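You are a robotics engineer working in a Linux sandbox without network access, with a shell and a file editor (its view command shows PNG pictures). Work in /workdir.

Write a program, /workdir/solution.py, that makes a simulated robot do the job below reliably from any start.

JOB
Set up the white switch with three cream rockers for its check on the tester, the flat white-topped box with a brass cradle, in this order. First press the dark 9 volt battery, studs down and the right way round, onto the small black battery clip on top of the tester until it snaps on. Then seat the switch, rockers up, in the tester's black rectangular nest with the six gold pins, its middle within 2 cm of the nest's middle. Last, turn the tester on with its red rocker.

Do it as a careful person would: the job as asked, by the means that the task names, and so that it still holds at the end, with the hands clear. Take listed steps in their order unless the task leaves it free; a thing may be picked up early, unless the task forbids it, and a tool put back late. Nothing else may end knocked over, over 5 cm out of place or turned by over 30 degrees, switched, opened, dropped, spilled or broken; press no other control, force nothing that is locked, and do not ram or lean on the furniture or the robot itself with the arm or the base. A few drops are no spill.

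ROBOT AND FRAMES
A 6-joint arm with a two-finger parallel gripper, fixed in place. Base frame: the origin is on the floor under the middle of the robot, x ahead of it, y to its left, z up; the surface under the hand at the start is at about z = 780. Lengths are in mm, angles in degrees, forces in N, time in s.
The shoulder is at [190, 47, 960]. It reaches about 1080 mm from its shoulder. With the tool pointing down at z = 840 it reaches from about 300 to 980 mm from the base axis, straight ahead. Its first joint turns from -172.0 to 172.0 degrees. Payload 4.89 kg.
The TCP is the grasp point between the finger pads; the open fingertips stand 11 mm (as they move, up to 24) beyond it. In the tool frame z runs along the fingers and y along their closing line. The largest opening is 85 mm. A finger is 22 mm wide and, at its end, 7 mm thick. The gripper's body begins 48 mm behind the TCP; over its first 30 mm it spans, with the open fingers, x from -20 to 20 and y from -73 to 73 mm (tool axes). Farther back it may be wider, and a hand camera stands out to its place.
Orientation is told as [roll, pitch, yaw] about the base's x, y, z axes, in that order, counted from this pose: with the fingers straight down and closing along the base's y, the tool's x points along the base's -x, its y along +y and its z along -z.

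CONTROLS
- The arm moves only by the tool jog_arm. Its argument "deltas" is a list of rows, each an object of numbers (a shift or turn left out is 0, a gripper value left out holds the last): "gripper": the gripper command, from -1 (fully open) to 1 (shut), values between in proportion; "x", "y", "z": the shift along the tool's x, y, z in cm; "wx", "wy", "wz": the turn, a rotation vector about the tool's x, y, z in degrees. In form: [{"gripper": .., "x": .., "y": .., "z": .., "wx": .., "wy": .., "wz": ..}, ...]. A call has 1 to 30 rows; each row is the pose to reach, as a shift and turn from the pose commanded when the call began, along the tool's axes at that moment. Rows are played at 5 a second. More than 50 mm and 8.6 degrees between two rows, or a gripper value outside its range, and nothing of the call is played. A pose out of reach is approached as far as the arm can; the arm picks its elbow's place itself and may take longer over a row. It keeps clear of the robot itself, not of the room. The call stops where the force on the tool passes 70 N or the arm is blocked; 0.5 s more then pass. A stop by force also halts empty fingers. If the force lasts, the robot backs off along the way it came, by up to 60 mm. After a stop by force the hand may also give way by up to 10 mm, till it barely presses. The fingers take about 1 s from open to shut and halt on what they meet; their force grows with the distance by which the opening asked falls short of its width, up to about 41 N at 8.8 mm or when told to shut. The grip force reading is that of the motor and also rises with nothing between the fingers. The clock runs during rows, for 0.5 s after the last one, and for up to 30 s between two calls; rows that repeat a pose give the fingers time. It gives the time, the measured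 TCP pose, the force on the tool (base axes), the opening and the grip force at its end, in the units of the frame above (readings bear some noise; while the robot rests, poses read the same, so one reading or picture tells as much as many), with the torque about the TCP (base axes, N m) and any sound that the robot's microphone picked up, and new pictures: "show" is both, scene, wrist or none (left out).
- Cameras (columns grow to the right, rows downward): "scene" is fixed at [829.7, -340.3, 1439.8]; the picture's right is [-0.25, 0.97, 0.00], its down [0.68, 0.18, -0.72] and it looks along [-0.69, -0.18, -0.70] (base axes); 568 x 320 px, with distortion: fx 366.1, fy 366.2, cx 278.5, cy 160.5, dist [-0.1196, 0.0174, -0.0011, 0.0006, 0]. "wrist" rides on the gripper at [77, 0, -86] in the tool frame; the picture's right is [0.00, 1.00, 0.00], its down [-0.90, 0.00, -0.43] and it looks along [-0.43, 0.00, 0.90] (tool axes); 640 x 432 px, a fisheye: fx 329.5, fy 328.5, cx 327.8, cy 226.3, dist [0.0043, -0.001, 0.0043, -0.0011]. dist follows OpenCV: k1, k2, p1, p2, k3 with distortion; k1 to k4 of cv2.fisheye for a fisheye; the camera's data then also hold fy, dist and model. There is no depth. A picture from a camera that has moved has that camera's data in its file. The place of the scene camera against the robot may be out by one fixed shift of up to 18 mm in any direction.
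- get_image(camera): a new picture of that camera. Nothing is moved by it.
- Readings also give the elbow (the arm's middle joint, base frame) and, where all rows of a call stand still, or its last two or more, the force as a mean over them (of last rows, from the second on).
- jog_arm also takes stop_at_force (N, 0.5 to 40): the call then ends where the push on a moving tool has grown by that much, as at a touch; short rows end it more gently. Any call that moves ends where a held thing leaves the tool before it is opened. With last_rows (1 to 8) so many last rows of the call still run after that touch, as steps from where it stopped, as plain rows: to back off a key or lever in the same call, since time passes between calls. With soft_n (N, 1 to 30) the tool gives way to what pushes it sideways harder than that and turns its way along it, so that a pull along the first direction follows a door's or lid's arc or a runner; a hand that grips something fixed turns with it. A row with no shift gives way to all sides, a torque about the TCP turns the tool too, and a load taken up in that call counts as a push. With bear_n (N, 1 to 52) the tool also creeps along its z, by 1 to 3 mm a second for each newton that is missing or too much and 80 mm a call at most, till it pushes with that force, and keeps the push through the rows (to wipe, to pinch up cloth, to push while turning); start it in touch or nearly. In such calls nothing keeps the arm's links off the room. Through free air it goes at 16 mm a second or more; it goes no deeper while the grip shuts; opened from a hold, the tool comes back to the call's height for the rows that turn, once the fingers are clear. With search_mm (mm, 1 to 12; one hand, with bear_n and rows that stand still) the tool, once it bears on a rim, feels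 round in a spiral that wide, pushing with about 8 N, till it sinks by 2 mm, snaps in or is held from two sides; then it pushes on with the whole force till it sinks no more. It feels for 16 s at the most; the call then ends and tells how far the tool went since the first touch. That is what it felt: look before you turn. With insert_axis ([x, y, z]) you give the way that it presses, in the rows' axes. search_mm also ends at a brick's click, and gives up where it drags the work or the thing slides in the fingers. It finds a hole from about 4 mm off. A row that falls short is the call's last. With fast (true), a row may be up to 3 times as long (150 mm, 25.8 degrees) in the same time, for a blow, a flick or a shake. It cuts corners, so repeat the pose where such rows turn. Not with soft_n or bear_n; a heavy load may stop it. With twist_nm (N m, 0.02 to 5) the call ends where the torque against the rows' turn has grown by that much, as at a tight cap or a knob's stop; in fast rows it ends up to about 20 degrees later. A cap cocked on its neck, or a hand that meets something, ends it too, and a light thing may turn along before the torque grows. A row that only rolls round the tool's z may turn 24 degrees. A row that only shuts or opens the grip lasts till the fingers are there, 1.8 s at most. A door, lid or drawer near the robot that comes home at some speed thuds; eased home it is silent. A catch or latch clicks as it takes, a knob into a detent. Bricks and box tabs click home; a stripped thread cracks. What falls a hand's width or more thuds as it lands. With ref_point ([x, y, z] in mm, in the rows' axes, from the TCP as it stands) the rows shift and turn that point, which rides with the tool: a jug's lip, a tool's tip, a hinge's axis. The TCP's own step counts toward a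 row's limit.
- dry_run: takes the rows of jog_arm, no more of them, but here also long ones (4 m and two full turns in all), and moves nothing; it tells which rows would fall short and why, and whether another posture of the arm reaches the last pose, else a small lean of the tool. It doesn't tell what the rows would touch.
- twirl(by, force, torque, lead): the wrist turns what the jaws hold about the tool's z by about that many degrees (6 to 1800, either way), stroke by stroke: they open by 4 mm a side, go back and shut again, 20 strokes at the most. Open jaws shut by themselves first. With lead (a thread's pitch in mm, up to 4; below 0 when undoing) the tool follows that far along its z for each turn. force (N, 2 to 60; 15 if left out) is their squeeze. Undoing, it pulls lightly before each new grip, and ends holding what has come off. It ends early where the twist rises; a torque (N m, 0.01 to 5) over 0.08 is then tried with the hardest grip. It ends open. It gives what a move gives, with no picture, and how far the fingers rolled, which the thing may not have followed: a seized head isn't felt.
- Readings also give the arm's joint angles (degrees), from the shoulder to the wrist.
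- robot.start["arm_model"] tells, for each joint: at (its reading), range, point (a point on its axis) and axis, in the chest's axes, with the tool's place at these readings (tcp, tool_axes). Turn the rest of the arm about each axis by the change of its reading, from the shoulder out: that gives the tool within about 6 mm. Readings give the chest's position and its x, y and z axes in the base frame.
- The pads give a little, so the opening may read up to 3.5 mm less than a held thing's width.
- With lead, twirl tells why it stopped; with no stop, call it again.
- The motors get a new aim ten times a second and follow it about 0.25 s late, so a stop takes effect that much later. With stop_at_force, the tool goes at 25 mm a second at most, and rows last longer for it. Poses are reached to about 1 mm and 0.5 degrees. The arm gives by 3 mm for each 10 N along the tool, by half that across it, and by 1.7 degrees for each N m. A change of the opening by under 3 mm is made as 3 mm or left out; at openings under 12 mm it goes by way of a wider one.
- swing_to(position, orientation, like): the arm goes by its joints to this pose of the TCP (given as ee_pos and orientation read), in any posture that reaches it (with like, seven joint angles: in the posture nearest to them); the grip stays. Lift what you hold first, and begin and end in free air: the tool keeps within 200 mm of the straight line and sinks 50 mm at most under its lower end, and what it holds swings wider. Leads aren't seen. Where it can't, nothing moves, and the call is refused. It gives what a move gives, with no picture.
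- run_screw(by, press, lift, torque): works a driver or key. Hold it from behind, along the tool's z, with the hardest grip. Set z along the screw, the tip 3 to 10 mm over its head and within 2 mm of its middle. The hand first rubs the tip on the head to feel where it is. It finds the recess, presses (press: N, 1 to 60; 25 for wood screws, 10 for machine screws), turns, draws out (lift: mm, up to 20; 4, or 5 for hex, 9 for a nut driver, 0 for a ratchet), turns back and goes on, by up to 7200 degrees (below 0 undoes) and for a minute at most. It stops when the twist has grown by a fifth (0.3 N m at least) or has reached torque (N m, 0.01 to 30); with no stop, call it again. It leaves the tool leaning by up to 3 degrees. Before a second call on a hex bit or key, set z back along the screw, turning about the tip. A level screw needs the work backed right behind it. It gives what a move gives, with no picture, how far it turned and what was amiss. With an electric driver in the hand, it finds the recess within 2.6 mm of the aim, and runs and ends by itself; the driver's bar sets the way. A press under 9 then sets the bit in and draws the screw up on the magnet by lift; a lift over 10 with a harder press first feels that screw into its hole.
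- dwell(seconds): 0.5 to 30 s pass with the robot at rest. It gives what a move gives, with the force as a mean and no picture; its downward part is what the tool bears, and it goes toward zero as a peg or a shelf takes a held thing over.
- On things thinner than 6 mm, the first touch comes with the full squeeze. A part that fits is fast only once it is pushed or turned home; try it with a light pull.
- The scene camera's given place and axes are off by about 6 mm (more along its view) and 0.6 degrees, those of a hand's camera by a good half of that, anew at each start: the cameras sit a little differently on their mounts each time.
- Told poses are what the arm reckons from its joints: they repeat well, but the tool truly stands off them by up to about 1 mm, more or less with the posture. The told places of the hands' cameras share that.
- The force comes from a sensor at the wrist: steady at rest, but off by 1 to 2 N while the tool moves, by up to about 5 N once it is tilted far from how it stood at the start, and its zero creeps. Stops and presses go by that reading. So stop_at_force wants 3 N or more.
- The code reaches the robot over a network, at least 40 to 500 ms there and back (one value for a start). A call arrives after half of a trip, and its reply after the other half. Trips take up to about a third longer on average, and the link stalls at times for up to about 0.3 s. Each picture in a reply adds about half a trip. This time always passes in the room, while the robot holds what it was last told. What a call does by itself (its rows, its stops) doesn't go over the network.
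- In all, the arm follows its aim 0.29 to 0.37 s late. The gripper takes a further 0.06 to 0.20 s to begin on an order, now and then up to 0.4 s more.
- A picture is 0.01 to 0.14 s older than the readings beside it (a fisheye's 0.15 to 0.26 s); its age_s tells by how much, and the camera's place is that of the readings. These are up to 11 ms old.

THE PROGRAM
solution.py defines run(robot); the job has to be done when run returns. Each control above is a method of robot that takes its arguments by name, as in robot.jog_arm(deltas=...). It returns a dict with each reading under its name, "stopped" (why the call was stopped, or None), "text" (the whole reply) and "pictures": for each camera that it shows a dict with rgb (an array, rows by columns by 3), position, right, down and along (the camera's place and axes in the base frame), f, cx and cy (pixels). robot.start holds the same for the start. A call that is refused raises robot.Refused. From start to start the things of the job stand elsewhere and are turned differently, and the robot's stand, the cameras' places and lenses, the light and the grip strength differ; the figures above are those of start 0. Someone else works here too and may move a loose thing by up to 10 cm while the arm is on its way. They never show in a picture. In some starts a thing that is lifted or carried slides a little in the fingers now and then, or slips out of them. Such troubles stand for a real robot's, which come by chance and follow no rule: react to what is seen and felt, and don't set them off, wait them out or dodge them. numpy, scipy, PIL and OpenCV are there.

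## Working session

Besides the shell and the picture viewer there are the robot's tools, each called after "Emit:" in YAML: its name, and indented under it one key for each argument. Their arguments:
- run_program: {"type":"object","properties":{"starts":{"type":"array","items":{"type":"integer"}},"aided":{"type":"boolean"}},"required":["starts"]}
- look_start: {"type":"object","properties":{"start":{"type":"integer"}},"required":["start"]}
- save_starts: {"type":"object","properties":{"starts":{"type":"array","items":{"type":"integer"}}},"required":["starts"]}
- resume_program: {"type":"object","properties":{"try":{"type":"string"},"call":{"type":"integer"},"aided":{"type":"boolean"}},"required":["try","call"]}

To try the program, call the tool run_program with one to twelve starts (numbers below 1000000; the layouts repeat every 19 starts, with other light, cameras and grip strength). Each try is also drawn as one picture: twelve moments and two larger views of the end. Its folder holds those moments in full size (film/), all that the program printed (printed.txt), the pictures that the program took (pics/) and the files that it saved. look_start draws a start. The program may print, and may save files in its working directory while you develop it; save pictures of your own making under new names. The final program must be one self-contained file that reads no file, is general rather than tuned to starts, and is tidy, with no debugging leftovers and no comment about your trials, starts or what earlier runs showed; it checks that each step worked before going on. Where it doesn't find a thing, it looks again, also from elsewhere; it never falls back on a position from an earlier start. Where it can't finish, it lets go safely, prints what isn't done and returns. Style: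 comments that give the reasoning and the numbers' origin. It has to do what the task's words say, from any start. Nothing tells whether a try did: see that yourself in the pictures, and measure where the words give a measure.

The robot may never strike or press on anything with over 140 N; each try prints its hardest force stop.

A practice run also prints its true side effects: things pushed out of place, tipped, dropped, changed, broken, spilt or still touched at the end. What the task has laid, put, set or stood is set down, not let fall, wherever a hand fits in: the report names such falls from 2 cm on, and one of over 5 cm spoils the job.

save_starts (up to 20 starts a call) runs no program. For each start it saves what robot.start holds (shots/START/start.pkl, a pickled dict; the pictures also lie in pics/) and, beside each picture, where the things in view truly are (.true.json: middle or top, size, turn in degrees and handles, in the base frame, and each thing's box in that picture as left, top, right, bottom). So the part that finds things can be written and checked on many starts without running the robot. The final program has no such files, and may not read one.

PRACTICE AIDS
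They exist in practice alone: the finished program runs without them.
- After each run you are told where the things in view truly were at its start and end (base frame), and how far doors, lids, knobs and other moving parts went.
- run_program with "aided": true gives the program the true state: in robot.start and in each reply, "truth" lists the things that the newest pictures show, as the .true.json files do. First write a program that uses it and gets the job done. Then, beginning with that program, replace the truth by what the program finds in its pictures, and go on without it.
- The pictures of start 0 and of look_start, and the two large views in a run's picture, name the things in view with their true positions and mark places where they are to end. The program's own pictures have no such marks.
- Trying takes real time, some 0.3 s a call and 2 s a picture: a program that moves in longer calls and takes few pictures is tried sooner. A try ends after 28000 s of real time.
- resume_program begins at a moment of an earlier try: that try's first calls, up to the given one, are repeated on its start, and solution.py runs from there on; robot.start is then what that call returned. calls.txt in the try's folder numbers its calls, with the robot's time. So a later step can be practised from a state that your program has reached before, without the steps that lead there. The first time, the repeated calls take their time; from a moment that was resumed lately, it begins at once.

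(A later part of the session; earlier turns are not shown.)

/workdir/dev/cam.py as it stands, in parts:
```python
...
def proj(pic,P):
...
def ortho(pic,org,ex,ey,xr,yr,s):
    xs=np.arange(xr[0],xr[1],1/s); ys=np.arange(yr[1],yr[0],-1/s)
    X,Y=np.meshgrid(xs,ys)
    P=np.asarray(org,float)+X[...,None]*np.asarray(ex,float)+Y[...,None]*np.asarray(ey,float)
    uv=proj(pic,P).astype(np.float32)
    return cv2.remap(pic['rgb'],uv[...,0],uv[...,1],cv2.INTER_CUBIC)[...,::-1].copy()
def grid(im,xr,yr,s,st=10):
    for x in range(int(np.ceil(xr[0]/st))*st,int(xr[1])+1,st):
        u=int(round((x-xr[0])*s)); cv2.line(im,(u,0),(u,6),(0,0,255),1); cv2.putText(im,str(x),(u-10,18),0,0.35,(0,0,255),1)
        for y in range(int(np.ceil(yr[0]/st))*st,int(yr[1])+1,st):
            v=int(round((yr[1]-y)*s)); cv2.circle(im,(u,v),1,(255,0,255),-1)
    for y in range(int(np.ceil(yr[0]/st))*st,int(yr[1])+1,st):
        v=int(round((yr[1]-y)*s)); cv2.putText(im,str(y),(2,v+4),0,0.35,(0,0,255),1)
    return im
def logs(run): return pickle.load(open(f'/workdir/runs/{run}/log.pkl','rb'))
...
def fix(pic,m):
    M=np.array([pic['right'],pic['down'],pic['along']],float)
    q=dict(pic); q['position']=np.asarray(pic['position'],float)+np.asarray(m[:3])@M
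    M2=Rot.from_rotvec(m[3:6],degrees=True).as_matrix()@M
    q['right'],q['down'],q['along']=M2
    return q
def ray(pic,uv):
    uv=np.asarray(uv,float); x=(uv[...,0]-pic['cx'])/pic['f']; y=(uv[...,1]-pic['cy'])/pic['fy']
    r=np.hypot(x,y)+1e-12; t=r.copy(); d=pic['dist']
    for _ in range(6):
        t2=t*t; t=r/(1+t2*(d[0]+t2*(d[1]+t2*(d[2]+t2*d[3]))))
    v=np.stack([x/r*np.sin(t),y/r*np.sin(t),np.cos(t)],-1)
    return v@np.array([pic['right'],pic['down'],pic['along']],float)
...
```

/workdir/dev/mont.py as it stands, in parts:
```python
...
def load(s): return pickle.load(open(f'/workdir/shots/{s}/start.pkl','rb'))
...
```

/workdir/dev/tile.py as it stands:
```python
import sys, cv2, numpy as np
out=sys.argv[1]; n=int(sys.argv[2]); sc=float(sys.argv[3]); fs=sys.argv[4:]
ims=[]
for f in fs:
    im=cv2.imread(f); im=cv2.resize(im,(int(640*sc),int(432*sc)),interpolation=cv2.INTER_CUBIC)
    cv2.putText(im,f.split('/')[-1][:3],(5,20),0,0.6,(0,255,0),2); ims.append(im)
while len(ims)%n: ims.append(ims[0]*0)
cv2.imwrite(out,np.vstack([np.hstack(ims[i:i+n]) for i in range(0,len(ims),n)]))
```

View /workdir/dev/a.png

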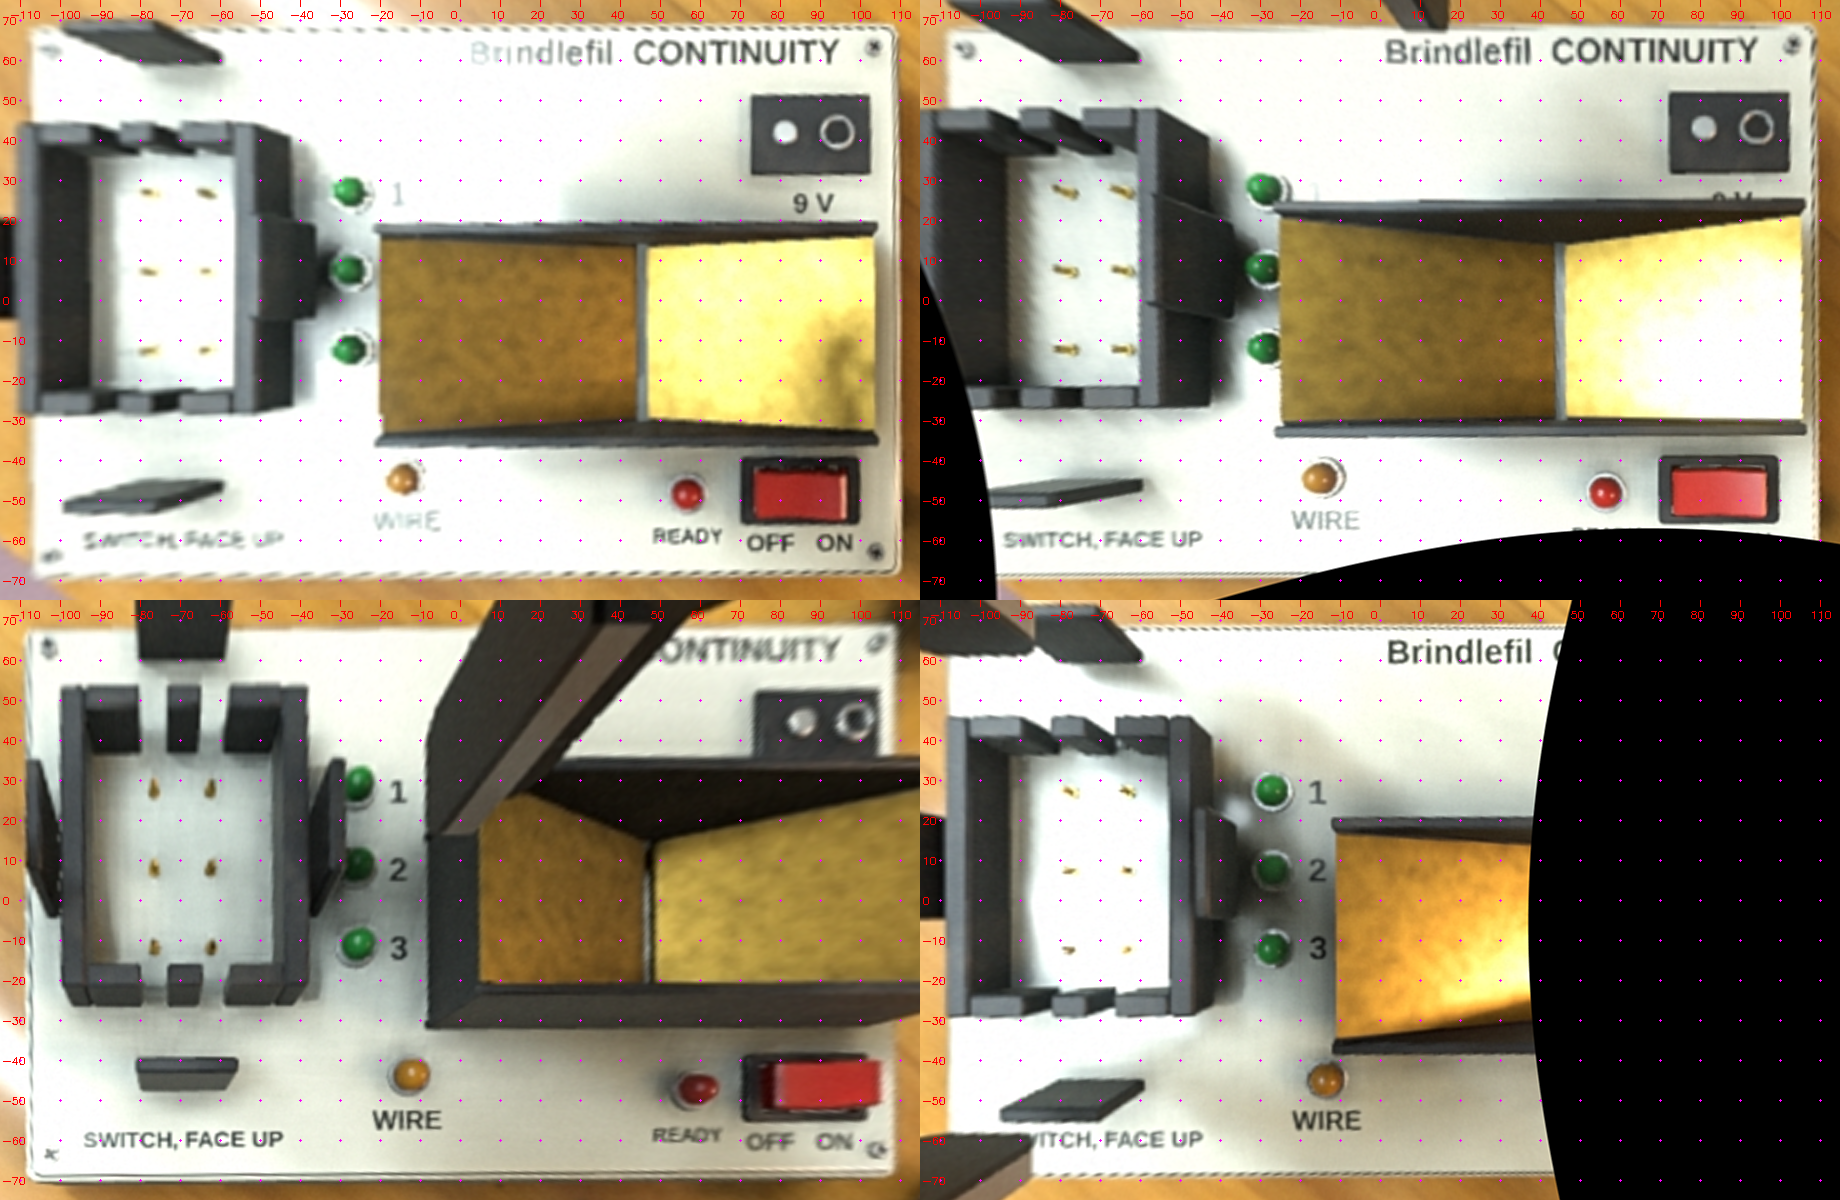

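```bash
cd /workdir; cat > dev/base.py <<'E'
import numpy as np, cv2, pickle, json
from scipy.spatial.transform import Rotation as Rot
R0=np.diag([-1.,1.,-1.])
def rot(o): return Rot.from_euler('xyz',o,degrees=True).as_matrix()@R0
def Rz(a): return Rot.from_euler('z',a,degrees=True).as_matrix()
class Arm:
    def __init__(s,robot):
        s.r=robot; s.last=robot.start; s.log=[]
    @property
    def p(s): return np.array(s.last['ee_pos'],float)
    @property
    def R(s): return rot(s.last['orientation'])
    def j1(s,p): return np.degrees(np.arctan2(p[1],p[0]-60)-np.arcsin(133.3/np.hypot(p[1],p[0]-60)))
    def unwrap(s,yaw,p): j=s.j1(p); return j+(yaw-j+180)%360-180
    def move(s,p,yaw=None,w=None,step=45,ang=15,hold=0,**kw):
        p=np.array(p,float); p0=s.p; Rs=s.R
        y0=s.unwrap(s.last['orientation'][2],p0); y1=y0 if yaw is None else s.unwrap(yaw,p)
        n=max(1,int(np.ceil(max(np.linalg.norm(p-p0)/step,abs(y1-y0)/8))))
        todo=list(range(1,n+1))
        while todo:
            part,todo=todo[:20],todo[20:]; rows=[]; pc=s.p; Rc=s.R
            for i in part+([] if todo else [n]*hold):
                f=i/n; d=Rc.T@(p0+(p-p0)*f-pc); wv=Rot.from_matrix(Rc.T@Rz(y0+(y1-y0)*f)@R0).as_rotvec(degrees=True)
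                row=dict(zip(('x','y','z','wx','wy','wz'),map(float,[*(d/10),*wv])))
                if w is not None: row['gripper']=float(np.clip(1-w/42.5,-1,1))
                rows.append(row)
            s.last=s.r.jog_arm(deltas=rows,**kw)
            if s.last['stopped']: break
        return s.last
    def rows(s,rows,**kw):
        s.last=s.r.jog_arm(deltas=rows,**kw); return s.last
    def grip(s,w,n=1): return s.rows([{'gripper':float(np.clip(1-w/42.5,-1,1))}]*n)
    def snap(s,name,cam='wrist'):
        r=s.r.get_image(camera=cam)
        s.log.append((name,r,s.last))
        pickle.dump(s.log,open('log.pkl','wb'))
        return r
    def say(s,n):
        t=[l for l in s.last['text'].split('\n') if not l.startswith(('joint','elbow','chest'))]
        print(n,'|',' | '.join(t), '| STOP' if s.last['stopped'] else '',s.last['stopped'] or '')
def T(r,name):
    for t in r['truth']:
        if t['name']==name: return t
E
cat dev/base.py > solution.py; cat >> solution.py <<'E'
def run(robot):
    a=Arm(robot)
    te=T(robot.start,'continuity tester'); ba=T(robot.start,'9 volt battery')
    b=np.array(ba['centre']); c=np.array(te['centre']); Rt=Rz(te['yaw'])
    a.move([b[0],b[1],900],0,w=50)
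    a.move([b[0],b[1],828],0,step=20,hold=1); a.snap('pre')
    a.grip(0); a.say('grip'); a.snap('gripped')
    a.move([b[0],b[1],900],0,step=20,hold=2); a.say('lift'); a.snap('lifted')
    k=c+Rt@[87,42,0]
    for yaw in (te['yaw'],te['yaw']+180):
        a.move([k[0],k[1],900],yaw)
        a.move([k[0],k[1],875],yaw,hold=2); a.say('above'); r=a.snap('above'); print(T(r,'9 volt battery'))
        a.move([k[0],k[1],855],yaw,step=2,stop_at_force=4); a.say('touch'); r=a.snap('touch'); print(T(r,'9 volt battery'))
        for f in (8,15,25,35,45):
            a.rows([{}]*10,bear_n=f); a.say('bear %d'%f); print(list(a.last.keys()))
        r=a.snap('pressed'); print(T(r,'9 volt battery'))
        a.move([k[0],k[1],900],yaw,step=2,stop_at_force=6); a.say('pull')
E
```

```text
(no output)
```

Emit:
run_program:
  starts: [0]
  aided: true

```text
start 0: the program ran to its end; ended at 63 s after 33 calls; force stops 0; side effects: tester/cap is still touched; picture: runs/004_start0/film.png
truly, at the start (base frame, mm): continuity tester middle [385.0, -480.0, 810.0], turned -140.0 degrees; white triple switch middle [322.0, -699.0, 792.0], turned 177.0 degrees; tester nest top [443.0, -440.0, 816.0], turned -140.0 degrees; tester power switch middle [290.0, -498.0, 819.0], turned to -7.0 degrees (shut -7.0, open 7.0); 9 volt battery middle [200.0, -530.0, 803.0], turned 180.0 degrees; white switch third rocker middle [323.0, -680.0, 804.0], turned to 7.0 degrees (shut -7.0, open 7.0); white switch second rocker middle [322.0, -699.0, 804.0], turned to 7.0 degrees (shut -7.0, open 7.0); white switch first rocker middle [321.0, -718.0, 804.0], turned to -7.0 degrees (shut -7.0, open 7.0)
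truly, at the end (base frame, mm): continuity tester middle [385.0, -481.0, 811.0], turned -139.0 degrees; white triple switch middle [322.0, -699.0, 792.0], turned 177.0 degrees; tester nest top [443.0, -441.0, 816.0], turned -139.0 degrees; tester power switch middle [291.0, -499.0, 820.0], turned to -7.0 degrees (shut -7.0, open 7.0); 9 volt battery middle [346.0, -568.0, 843.0], turned -140.0 degrees; white switch third rocker middle [323.0, -680.0, 804.0], turned to 7.0 degrees (shut -7.0, open 7.0); white switch second rocker middle [322.0, -699.0, 804.0], turned to 7.0 degrees (shut -7.0, open 7.0); white switch first rocker middle [321.0, -718.0, 804.0], turned to -7.0 degrees (shut -7.0, open 7.0); cream surface socket middle [508.0, -749.0, 800.0], turned -174.0 degrees; single-stripped white lead middle [187.0, -765.0, 782.0], turned 102.0 degrees; clear-handled screwdriver middle [145.0, -784.0, 788.0], turned -73.0 degrees; single-stripped blue lead middle [170.0, -812.0, 782.0], turned 89.0 degrees; short white wire middle [236.0, -937.0, 832.0], turned -60.0 degrees; white triple socket middle [548.0, -913.0, 800.0], turned 173.0 degrees; black socket frame middle [401.0, -979.0, 818.0], turned 174.0 degrees; square wire tray middle [261.0, -977.0, 810.0], turned -180.0 degrees
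truly, parts that move: tester power switch turns from -7 (shut) to 7 (open) degrees: -7 at the start, -7 to -7 on the way, -7 at the end; white switch third rocker turns from -7 (shut) to 7 (open) degrees: 7 at the start, 7 to 7 on the way, 7 at the end; white switch second rocker turns from -7 (shut) to 7 (open) degrees: 7 at the start, 7 to 7 on the way, 7 at the end; white switch first rocker turns from -7 (shut) to 7 (open) degrees: -7 at the start, -7 to -7 on the way, -7 at the end; pliers handle turns from 0 (shut) to 30 (open) degrees: 0 at the start, 0 to 0 on the way, 0 at the end; sprung contact pin slides from 0 (shut) to 2 (open) mm: -0 at the start, -0 to -0 on the way, -0 at the end
0, 40.2] | wrist_force: [2.5, 4.6, 13.3] | mean force: [2.12, 4.94, 13.28] | torque: [0.09, 0.13, 0.0] | gripper_width: 17.2 | finger_force: 41.3 | heard: snap  
['stopped', 'text', 'clock', 'ee_pos', 'orientation', 'wrist_force', 'mean force', 'torque', 'gripper_width', 'finger_force', 'joint angles', 'elbow', "joints allow a turn about the tool's z of", 'chest position', 'chest axes', 'heard', 'truth', 'pictures']
bear 25 | clock: 54.0 | ee_pos: [345.7, -567.8, 858.6] | orientation: [-0.2, -0.1, 40.2] | wrist_force: [1.7, 7.0, 24.3] | mean force: [1.76, 6.77, 23.41] | torque: [0.21, 0.11, -0.01] | gripper_width: 17.2 | finger_force: 40.9  
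['stopped', 'text', 'clock', 'ee_pos', 'orientation', 'wrist_force', 'mean force', 'torque', 'gripper_width', 'finger_force', 'joint angles', 'elbow', "joints allow a turn about the tool's z of", 'chest position', 'chest axes', 'truth', 'pictures']
bear 35 | clock: 56.8 | ee_pos: [345.7, -567.9, 858.5] | orientation: [-0.3, 0.0, 40.2] | wrist_force: [0.7, 9.9, 35.5] | mean force: [0.9, 9.48, 33.71] | torque: [0.29, 0.1, -0.03] | gripper_width: 17.2 | finger_force: 40.6  
['stopped', 'text', 'clock', 'ee_pos', 'orientation', 'wrist_force', 'mean force', 'torque', 'gripper_width', 'finger_force', 'joint angles', 'elbow', "joints allow a turn about the tool's z of", 'chest position', 'chest axes', 'truth', 'pictures']
bear 45 | clock: 59.5 | ee_pos: [344.4, -569.1, 843.1] | orientation: [-0.3, 0.2, 40.2] | wrist_force: [-1.3, 5.4, 35.3] | mean force: [-1.24, 8.31, 36.01] | torque: [0.31, 0.18, -0.02] | gripper_width: 17.2 | finger_force: 40.3  
['stopped', 'text', 'clock', 'ee_pos', 'orientation', 'wrist_force', 'mean force', 'torque', 'gripper_width', 'finger_force', 'joint angles', 'elbow', "joints allow a turn about the tool's z of", 'chest position', 'chest axes', 'truth', 'pictures']
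{'name': '9 volt battery', 'centre': [345.0, -569.0, 841.0], 'size': [26.0, 17.0, 46.0], 'yaw': -140.0, 'tilt': 0, 'foot_top_z': [818.0, 865.0]}
pull | clock: 62.8 | ee_pos: [345.2, -568.4, 844.6] | orientation: [0.0, 0.2, 40.3] | wrist_force: [-0.5, -2.0, -3.6] | torque: [-0.03, 0.09, 0.02] | gripper_width: 17.2 | finger_force: 40.9 | stopped in row 13: the force on the tool changed by as much as was asked; the commanded pose now lies on the row's line, as far along as the tool got | STOP stopped in row 13: the force on the tool changed by as much as was asked; the commanded pose now lies on the row's line, as far along as the tool got
```

```bash
cd /workdir; grep -v "^\['stopped" runs/004_start0/printed.txt | sed 's/| gripper_width/| gw/; s/orientation/o/; s/wrist_force/F/' | cut -c1-330; P=runs/004_start0/pics; ls $P/*wrist.png; python3 dev/tile.py dev/a.png 3 1 $(ls $P/*wrist.png | tail -9)
```

```text
grip | clock: 5.5 | ee_pos: [200.2, -530.2, 828.2] | o: [0.0, 0.0, 0.0] | F: [0.3, 0.3, 0.1] | mean force: [0.23, 0.24, 0.1] | torque: [-0.05, 0.07, 0.01] | gw: 17.2 | finger_force: 40.5  
lift | clock: 7.6 | ee_pos: [199.9, -529.8, 900.2] | o: [0.0, 0.0, 0.0] | F: [0.2, 0.0, -0.4] | mean force: [0.08, 0.16, -0.16] | torque: [0.02, 0.02, -0.01] | gw: 17.2 | finger_force: 41.0  
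above | clock: 13.4 | ee_pos: [345.2, -568.1, 875.7] | o: [-0.1, -0.1, -139.9] | F: [0.2, 0.0, -0.1] | mean force: [0.25, -0.18, -0.29] | torque: [0.03, 0.03, 0.02] | gw: 17.2 | finger_force: 40.7  
{'name': '9 volt battery', 'centre': [345.0, -568.0, 847.0], 'size': [26.0, 17.0, 46.0], 'yaw': 40.0, 'tilt': 0, 'foot_top_z': [824.0, 871.0]}
touch | clock: 15.1 | ee_pos: [345.1, -568.2, 871.7] | o: [-0.1, -0.1, -139.9] | F: [0.7, -0.4, 0.3] | torque: [0.02, 0.11, 0.02] | gw: 17.2 | finger_force: 40.5 | stopped in row 5: the force on the tool changed by as much as was asked; the commanded pose now lies on the row's line, as far along as the tool got | STOP stopped in
{'name': '9 volt battery', 'centre': [345.0, -568.0, 843.0], 'size': [26.0, 17.0, 46.0], 'yaw': 40.0, 'tilt': 0, 'foot_top_z': [820.0, 867.0]}
bear 8 | clock: 17.9 | ee_pos: [345.0, -568.3, 871.7] | o: [-0.1, 0.0, -139.9] | F: [0.2, 1.3, 6.9] | mean force: [0.07, 1.1, 7.05] | torque: [0.1, 0.09, 0.03] | gw: 17.2 | finger_force: 41.1  
bear 15 | clock: 20.7 | ee_pos: [344.7, -568.4, 871.6] | o: [0.1, 0.3, -140.1] | F: [-0.3, 2.5, 13.6] | mean force: [-0.6, 2.58, 13.85] | torque: [0.29, 0.07, 0.03] | gw: 17.2 | finger_force: 40.9  
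bear 25 | clock: 23.4 | ee_pos: [344.7, -568.5, 871.6] | o: [0.2, 0.4, -140.0] | F: [-1.0, 4.8, 24.4] | mean force: [-0.97, 4.53, 23.51] | torque: [0.4, 0.06, 0.04] | gw: 17.2 | finger_force: 40.8  
bear 35 | clock: 26.2 | ee_pos: [344.9, -568.6, 871.5] | o: [0.3, 0.1, -140.0] | F: [-1.9, 8.1, 35.5] | mean force: [-1.67, 7.63, 33.69] | torque: [0.4, 0.16, 0.03] | gw: 17.2 | finger_force: 40.8  
bear 45 | clock: 28.9 | ee_pos: [344.1, -568.9, 858.7] | o: [0.2, -0.2, -140.1] | F: [-4.9, 9.3, 38.0] | mean force: [-4.2, 8.69, 37.39] | torque: [0.31, 0.27, 0.02] | gw: 17.2 | finger_force: 41.2  
{'name': '9 volt battery', 'centre': [345.0, -568.0, 843.0], 'size': [26.0, 17.0, 46.0], 'yaw': 40.0, 'tilt': 0, 'foot_top_z': [820.0, 867.0]}
pull | clock: 35.3 | ee_pos: [346.0, -567.8, 900.0] | o: [-0.2, 0.3, -140.1] | F: [0.3, 0.0, -0.6] | torque: [-0.01, 0.06, 0.0] | gw: 17.2 | finger_force: 41.0  
above | clock: 42.7 | ee_pos: [346.2, -568.1, 875.1] | o: [-0.2, 0.0, 40.2] | F: [0.5, 0.2, 0.0] | mean force: [0.51, -0.1, -0.21] | torque: [-0.01, 0.07, 0.02] | gw: 17.2 | finger_force: 40.9  
{'name': '9 volt battery', 'centre': [345.0, -569.0, 858.0], 'size': [26.0, 17.0, 46.0], 'yaw': -140.0, 'tilt': 0, 'foot_top_z': [834.0, 881.0]}
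touch | clock: 45.6 | ee_pos: [345.4, -568.1, 859.9] | o: [-0.2, 0.0, 40.2] | F: [0.7, 1.2, 0.8] | torque: [-0.05, 0.08, 0.02] | gw: 17.2 | finger_force: 40.8 | stopped in row 11: the force on the tool changed by as much as was asked; the commanded pose now lies on the row's line, as far along as the tool got | STOP stopped in r
{'name': '9 volt battery', 'centre': [345.0, -569.0, 843.0], 'size': [26.0, 17.0, 46.0], 'yaw': -140.0, 'tilt': 0, 'foot_top_z': [819.0, 866.0]}
bear 8 | clock: 48.5 | ee_pos: [345.5, -568.2, 859.6] | o: [-0.2, 0.0, 40.2] | F: [0.7, 3.3, 8.9] | mean force: [1.38, 3.09, 7.12] | torque: [-0.02, 0.08, 0.02] | gw: 17.2 | finger_force: 41.2  
bear 15 | clock: 51.2 | ee_pos: [345.7, -567.8, 858.6] | o: [-0.2, 0.0, 40.2] | F: [2.5, 4.6, 13.3] | mean force: [2.12, 4.94, 13.28] | torque: [0.09, 0.13, 0.0] | gw: 17.2 | finger_force: 41.3 | heard: snap  
bear 25 | clock: 54.0 | ee_pos: [345.7, -567.8, 858.6] | o: [-0.2, -0.1, 40.2] | F: [1.7, 7.0, 24.3] | mean force: [1.76, 6.77, 23.41] | torque: [0.21, 0.11, -0.01] | gw: 17.2 | finger_force: 40.9  
bear 35 | clock: 56.8 | ee_pos: [345.7, -567.9, 858.5] | o: [-0.3, 0.0, 40.2] | F: [0.7, 9.9, 35.5] | mean force: [0.9, 9.48, 33.71] | torque: [0.29, 0.1, -0.03] | gw: 17.2 | finger_force: 40.6  
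bear 45 | clock: 59.5 | ee_pos: [344.4, -569.1, 843.1] | o: [-0.3, 0.2, 40.2] | F: [-1.3, 5.4, 35.3] | mean force: [-1.24, 8.31, 36.01] | torque: [0.31, 0.18, -0.02] | gw: 17.2 | finger_force: 40.3  
{'name': '9 volt battery', 'centre': [345.0, -569.0, 841.0], 'size': [26.0, 17.0, 46.0], 'yaw': -140.0, 'tilt': 0, 'foot_top_z': [818.0, 865.0]}
pull | clock: 62.8 | ee_pos: [345.2, -568.4, 844.6] | o: [0.0, 0.2, 40.3] | F: [-0.5, -2.0, -3.6] | torque: [-0.03, 0.09, 0.02] | gw: 17.2 | finger_force: 40.9 | stopped in row 13: the force on the tool changed by as much as was asked; the commanded pose now lies on the row's line, as far along as the tool got | STOP stopped in 
runs/004_start0/pics/000_wrist.png
runs/004_start0/pics/003_wrist.png
runs/004_start0/pics/006_wrist.png
runs/004_start0/pics/008_wrist.png
runs/004_start0/pics/012_wrist.png
runs/004_start0/pics/014_wrist.png
runs/004_start0/pics/023_wrist.png
runs/004_start0/pics/031_wrist.png
runs/004_start0/pics/033_wrist.png
runs/004_start0/pics/042_wrist.png
```

View /workdir/dev/a.png

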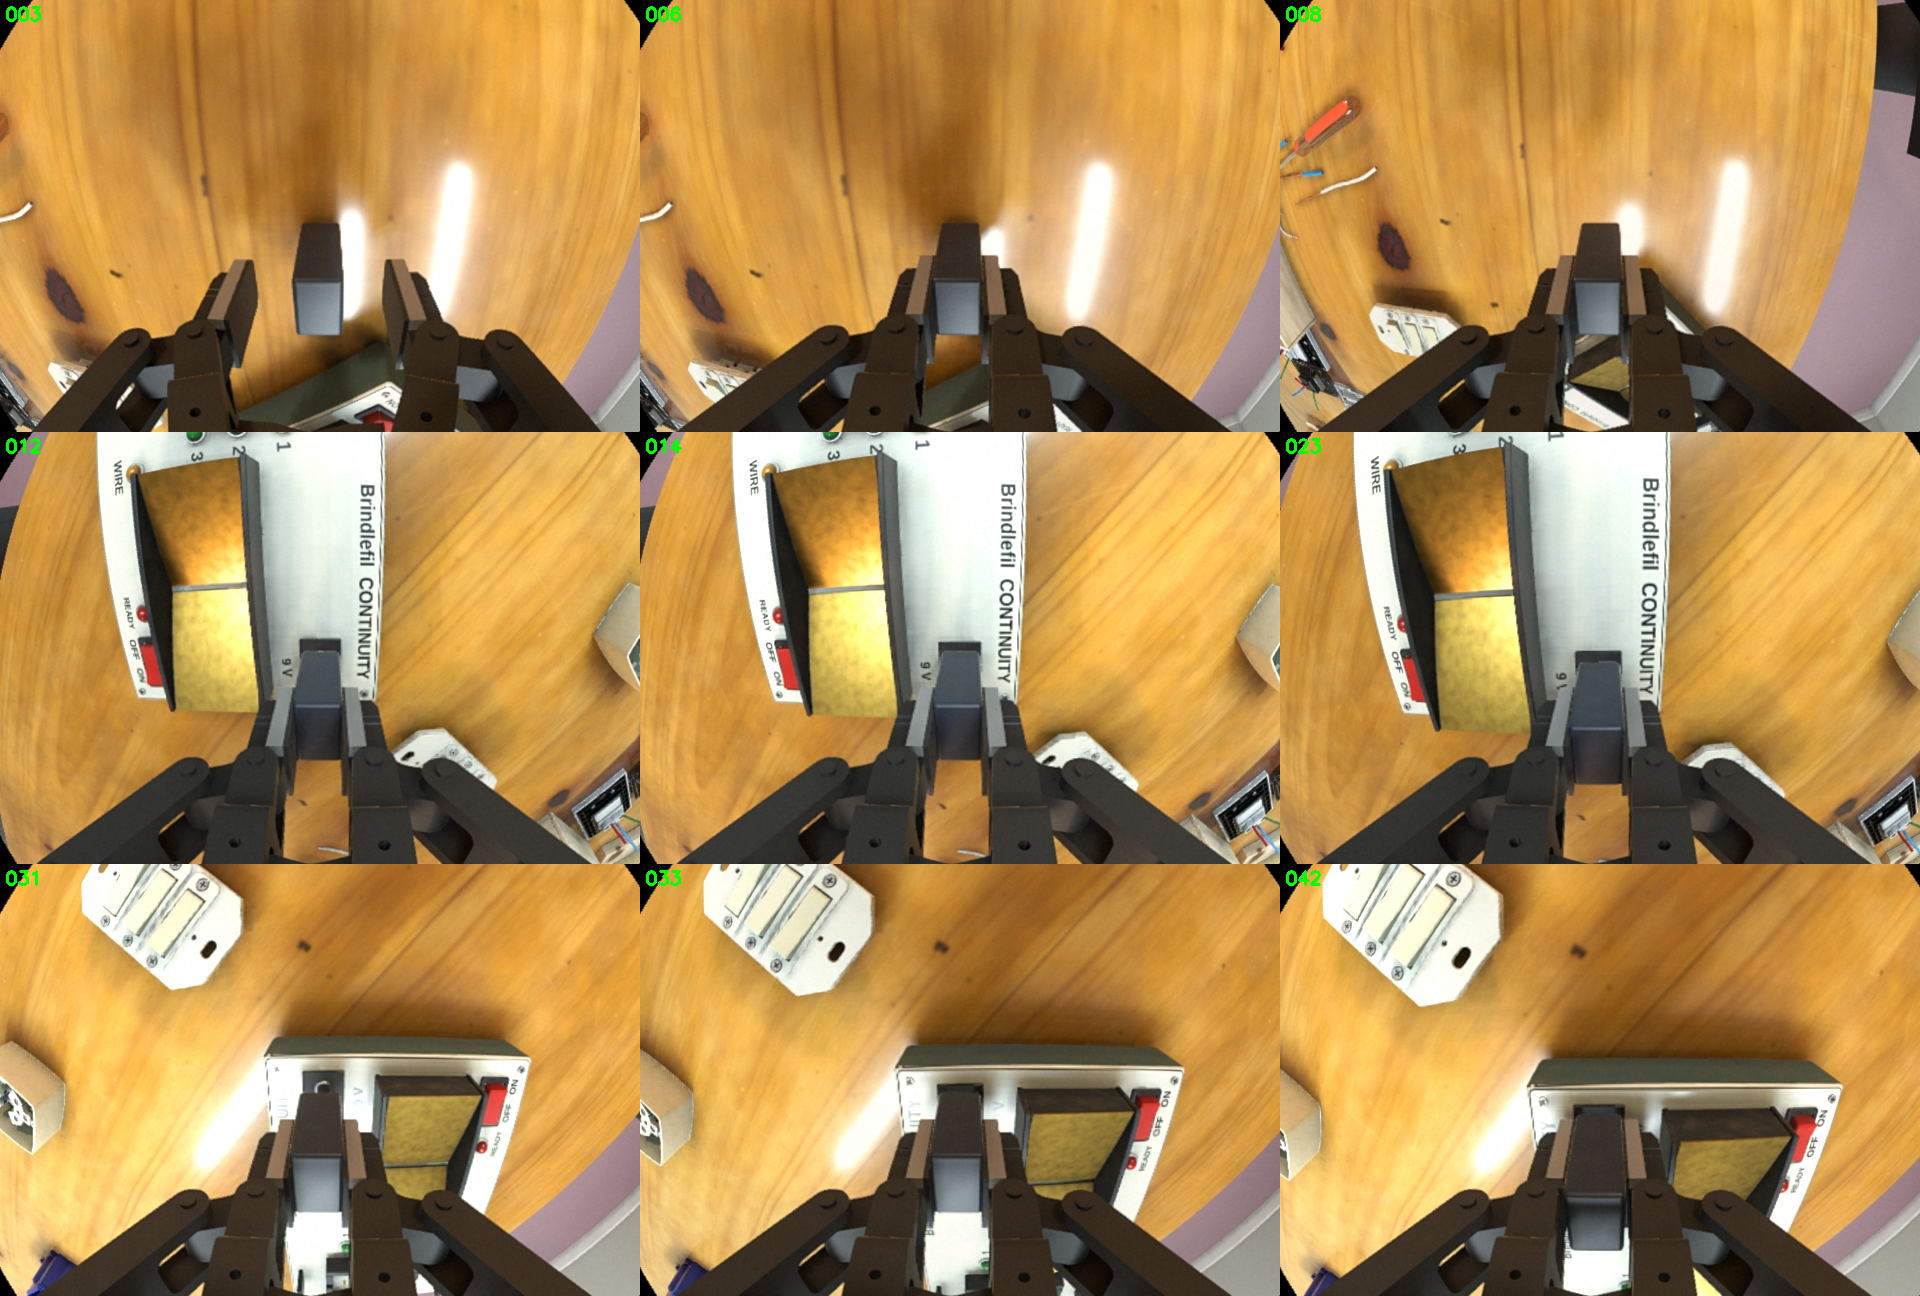

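```bash
cd /workdir/dev; cat > t4.py <<'E'
from cam import *
L=logs('002_start0'); m=np.load('m0.npy'); pics=[fix(l[1]['pictures']['wrist'],m) for l in L]
R=Rz(177); o=np.array([322,-699,802.5])
xr=(-40,40); yr=(-58,58); s=7
ims=[grid(ortho(pics[i],o,R[:,0],R[:,1],xr,yr,s),xr,yr,s) for i in (12,13,14)]
cv2.imwrite('a.png',np.hstack(ims))
# low views of the switch from run 3
L=logs('003_start0'); ims=[]
for i in range(len(L)):
    p=fix(L[i][1]['pictures']['wrist'],m); uv=proj(p,[322,-699,792]); print(i,uv,p['position'])
    if i<3:
        u,v=uv.astype(int); ims.append(cv2.resize(cv2.getRectSubPix(p['rgb'][...,::-1].copy(),(130,70),(float(u),float(v))),None,fx=4.3,fy=4.3,interpolation=cv2.INTER_CUBIC))
a=cv2.imread('a.png'); b=np.hstack(ims); b=cv2.resize(b,(a.shape[1],b.shape[0]))
cv2.imwrite('a.png',np.vstack([a,b]))
E
python3 t4.py
```

```text
0 [445.91016645 262.6233068 ] [ 204.19134675 -383.73381199  861.40129276]
1 [446.68521485 258.89635146] [ 204.79325127 -383.57775855  837.38019258]
2 [440.67512194 243.85357415] [ 204.29936607 -362.89335101  827.05024949]
3 [353.11000633 143.8927821 ] [ 145.87982704 -388.84632537  959.40167076]
4 [481.28724638 111.74985598] [ 258.06741881 -385.64557703  960.60378049]
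5 [498.29476131 103.08647964] [ 100.23413856 -472.42949619  969.29272682]
6 [ 421.46167611 -163.70207458] [ 317.34811015 -633.11509282 1012.46445111]
7 [301.05195498 -28.02271491] [ 424.63312119 -722.57744681 1019.96682559]
8 [393.27203928  12.22948259] [ 296.80574667 -524.81856062 1014.09805571]
9 [408.89842822  53.90023577] [  19.28322686 -617.36127462 1122.23579988]
```

View /workdir/dev/a.png

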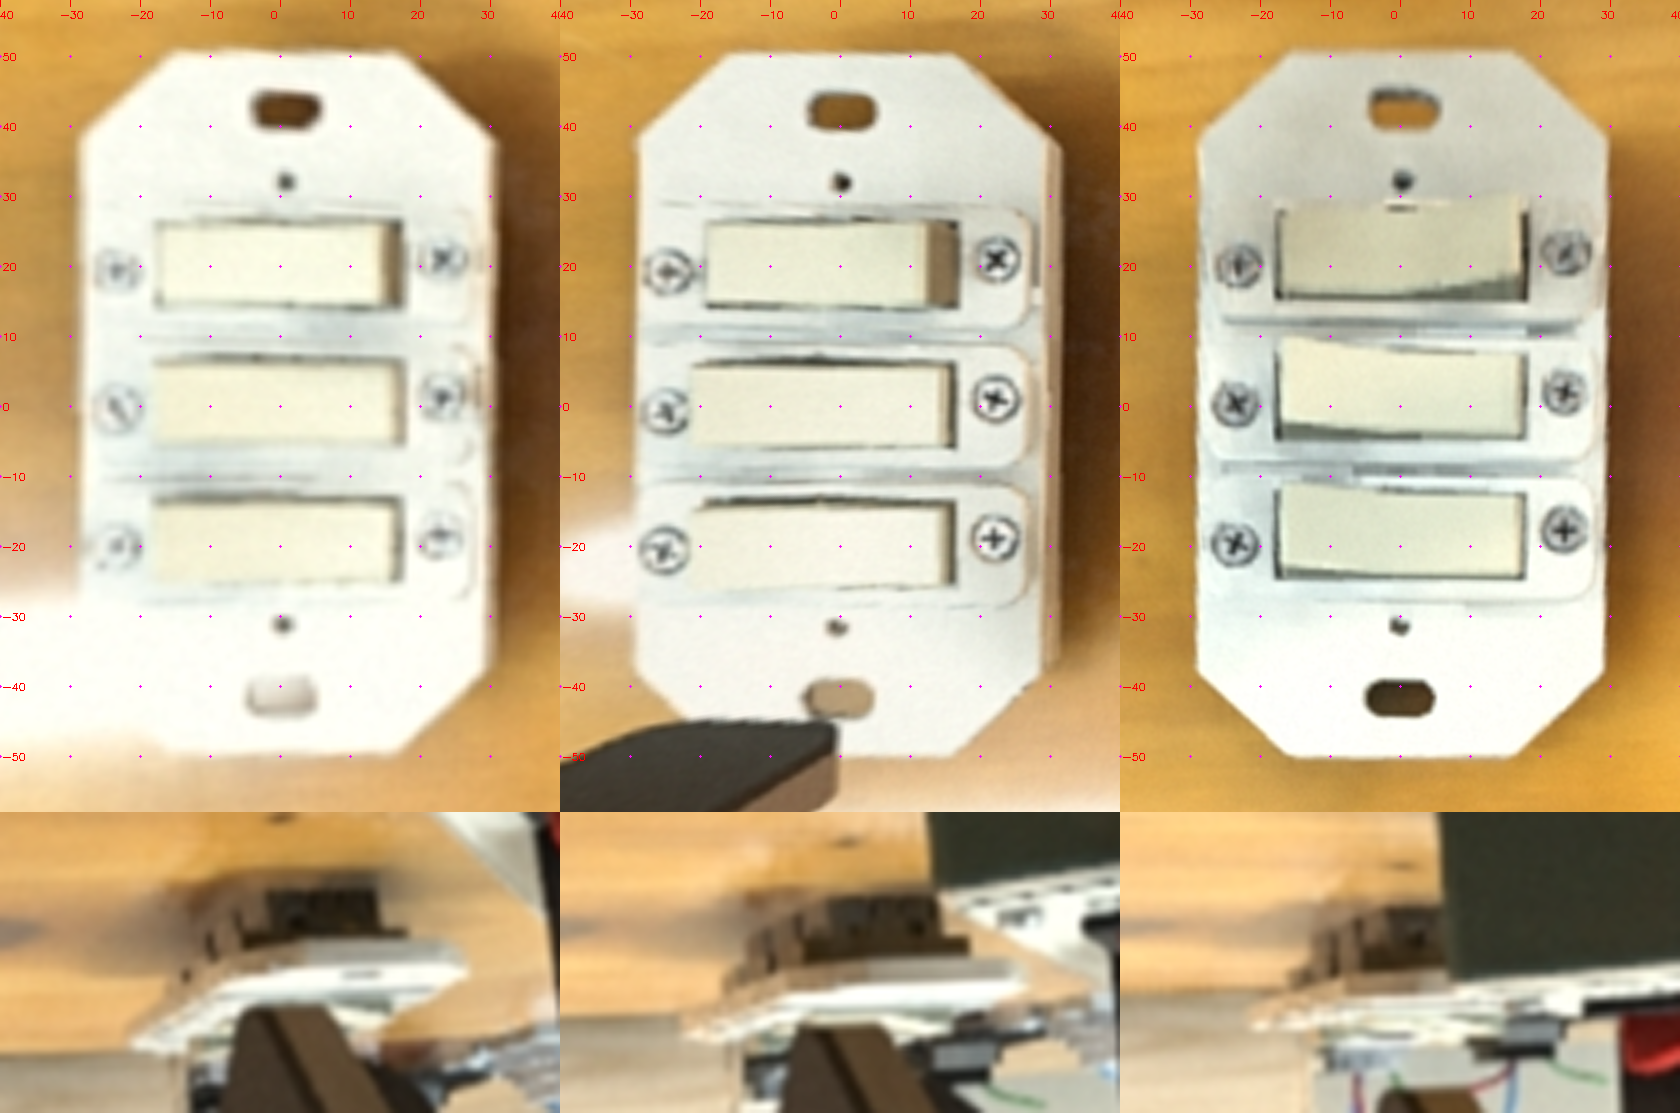

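```bash
cd /workdir/dev; cat > t5.py <<'E'
# offline: fit dimensions of the tester's dark parts by multi-view edges
from cam import *
from scipy.optimize import least_squares
from scipy.ndimage import map_coordinates, gaussian_filter1d
L=logs('002_start0'); m0=np.load('m0.npy'); raw=[L[i][1]['pictures']['wrist'] for i in (0,1,2,3,4,5,6,7,8,9,10)]
par=dict(nx=-70,ny=8,ox=27.5,oy=34,ix=22.5,iy=29,nh=20,tl=12,tx0=30.5,tx1=33.5,ty0=51.5,ty1=54.5,th=26,s0=4,s1=10,
  cx=87,cy=42,ca=14.5,cb=10,ch=2,rx=85,ry=-48,ra=14.5,rb=8.5,rh=2,kx0=-8,kx1=101,ky0=-31,ky1=16,kh=24,kw=2,tx=385,ty=-480,tyaw=-140,tz=816,bias=0)
def boxes(p):
    g=lambda k:p[k]; nx,ny=p['nx'],p['ny']; B=[]
    for s in (-1,1):
        B.append((*sorted((nx+s*p['ix'],nx+s*p['ox'])),ny-p['oy'],ny+p['oy'],0,p['nh']))
        yy=sorted((ny+s*p['iy'],ny+s*p['oy']))
        B.append((nx-p['ix'],nx-p['s1'],*yy,0,p['nh']));B.append((nx+p['s1'],nx+p['ix'],*yy,0,p['nh']));B.append((nx-p['s0'],nx+p['s0'],*yy,0,p['nh']))
        B.append((*sorted((nx+s*p['tx0'],nx+s*p['tx1'])),ny-p['tl'],ny+p['tl'],0,p['th']))
        B.append((nx-p['tl'],nx+p['tl'],*sorted((ny+s*p['ty0'],ny+s*p['ty1'])),0,p['th']))
    B.append((p['cx']-p['ca'],p['cx']+p['ca'],p['cy']-p['cb'],p['cy']+p['cb'],0,p['ch']))
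    B.append((p['rx']-p['ra'],p['rx']+p['ra'],p['ry']-p['rb'],p['ry']+p['rb'],0,p['rh']))
    B.append((p['kx0'],p['kx1'],p['ky0'],p['ky1'],0,p['kh']))
    B.append((-110,110,-70,70,-36,0))
    return np.array(B,float).reshape(-1,3,2)
def cast(B,o,d):
    t0=(B[None,:,:,0]-o)/d[:,None,:]; t1=(B[None,:,:,1]-o)/d[:,None,:]
    a=np.minimum(t0,t1).max(2); b=np.maximum(t0,t1).min(2); a[(a>b)|(a<0)]=np.inf
    i=a.argmin(1); t=a.min(1); i[np.isinf(t)]=-1; return t,i
B=boxes(par); S=[]
for bi,b in enumerate(B[:-1]):
    for ax in range(3):
        n=int((b[ax,1]-b[ax,0])/1.5)
        for u in (0,1):
            for v in (0,1):
                for f in (np.arange(n)+.5)/max(n,1):
                    q=[u,v]; q.insert(ax,f); S.append((bi,ax,*q))
S=np.array(S); bi=S[:,0].astype(int); ax=S[:,1].astype(int); fr=S[:,2:]
def pts(p):
    B=boxes(p); P=B[bi,:,0]+fr*(B[bi,:,1]-B[bi,:,0]); R=Rz(p['tyaw']); o=np.array([p['tx'],p['ty'],p['tz']])
    return P@R.T+o, R, o, B
m=m0.copy(); keys=[k for k in par if k not in('tz','kw','nx','ny')]
for it,rad in enumerate((8,6,4,3,2.5,2.5,2.5)):
    P,R,o,B=pts(par); obs=[]
    for k,pic in enumerate(raw):
        q=fix(pic,m); uv=proj(q,P); t=proj(q,P+np.eye(3)[ax]@R.T*.5)-uv; t/=np.linalg.norm(t,axis=1,keepdims=True); n=np.c_[-t[:,1],t[:,0]]
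        oc=(q['position']-o)@R
        def sh(d):
            i=cast(B,oc,ray(q,uv+d*n)@R)[1]; return np.where(i==len(B)-1,1,np.where(i<0,.9,0))
        a,b,a2,b2=sh(-.7),sh(.7),sh(-3),sh(3)
        d=(P-q['position']); dist=np.linalg.norm(d,axis=1); vis=cast(B,oc,(d/dist[:,None])@R)[0]>dist-.6
        fing=(uv[:,1]>265)&((uv[:,0]<220)|(uv[:,0]>422))|(uv[:,1]>410)
        ok=vis&(abs(a-b)>.5)&(a==a2)&(b==b2)&~fing&(uv[:,1]>5)&(uv[:,0]>20)&(uv[:,0]<620)
        n=n*np.sign(b-a)[:,None]; idx=np.where(ok)[0]
        ss=np.arange(-rad-1,rad+1.01,.25); g=pic['rgb'].astype(float).mean(2)
        xy=uv[idx,None]+ss[None,:,None]*n[idx,None]
        pr=gaussian_filter1d(map_coordinates(g,[xy[...,1],xy[...,0]],order=3,mode='nearest'),2,order=1,axis=1)*4
        j=pr[:,4:-4].argmax(1)+4; r=np.arange(len(j)); y0,y1,y2=pr[r,j-1],pr[r,j],pr[r,j+1]
        good=(y1>12)&(y1>=y0)&(y1>=y2); off=ss[j]+.25*.5*(y0-y2)/(y0-2*y1+y2-1e-9)
        idx=idx[good]; obs.append((idx,uv[idx]+off[good,None]*n[idx],n[idx]))
    x0=np.array([par[k] for k in keys],float)
    def res(x):
        p=dict(par); p.update(zip(keys,x)); P=pts(p)[0]
        return np.concatenate([((proj(fix(pic,x[len(keys):]),P[i])-u)*n).sum(1)+p['bias'] for pic,(i,u,n) in zip(raw,obs)]+[(x[:len(keys)]-x0)*.2,(x[len(keys):]-m0)*[3,3,3,10,10,10]])
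    r=least_squares(res,np.r_[x0,m],loss='cauchy',f_scale=.7 if it>1 else 2,max_nfev=12)
    par.update(zip(keys,r.x)); m=r.x[len(keys):]
print(len(r.fun),np.median(abs(r.fun)),m.round(2)); print({k:round(float(v),1) for k,v in par.items()})
ims=[]
for k in (1,3,4,5):
    im=cv2.resize(raw[k]['rgb'][...,::-1],None,fx=1.5,fy=1.5,interpolation=cv2.INTER_CUBIC); uv=proj(fix(raw[k],m),pts(par)[0][obs[k][0]])
    for u in uv: cv2.circle(im,tuple(((u+.5)*1.5-.5).round().astype(int)),1,(0,0,255),-1)
    ims.append(im)
cv2.imwrite('a.png',np.vstack([np.hstack(ims[:2]),np.hstack(ims[2:])])[:1150])
E
time python3 t5.py
```

```text
6296 0.2638906651081181 [ 4.04  1.53  3.69  0.16  0.19 -0.31]
{'nx': -70.0, 'ny': 8.0, 'ox': 27.7, 'oy': 33.7, 'ix': 22.3, 'iy': 28.8, 'nh': 13.0, 'tl': 10.9, 'tx0': 30.4, 'tx1': 33.9, 'ty0': 51.7, 'ty1': 54.7, 'th': 19.9, 's0': 3.9, 's1': 10.2, 'cx': 86.9, 'cy': 41.6, 'ca': 15.1, 'cb': 10.1, 'ch': 0.3, 'rx': 83.9, 'ry': -46.8, 'ra': 14.9, 'rb': 8.5, 'rh': 1.1, 'kx0': -8.9, 'kx1': 99.3, 'ky0': -31.9, 'ky1': 17.0, 'kh': 22.9, 'kw': 2.0, 'tx': 384.2, 'ty': -480.0, 'tyaw': -139.7, 'tz': 816.0, 'bias': -0.1}
real	0m3.972s
user	0m5.730s
sys	0m0.092s
```

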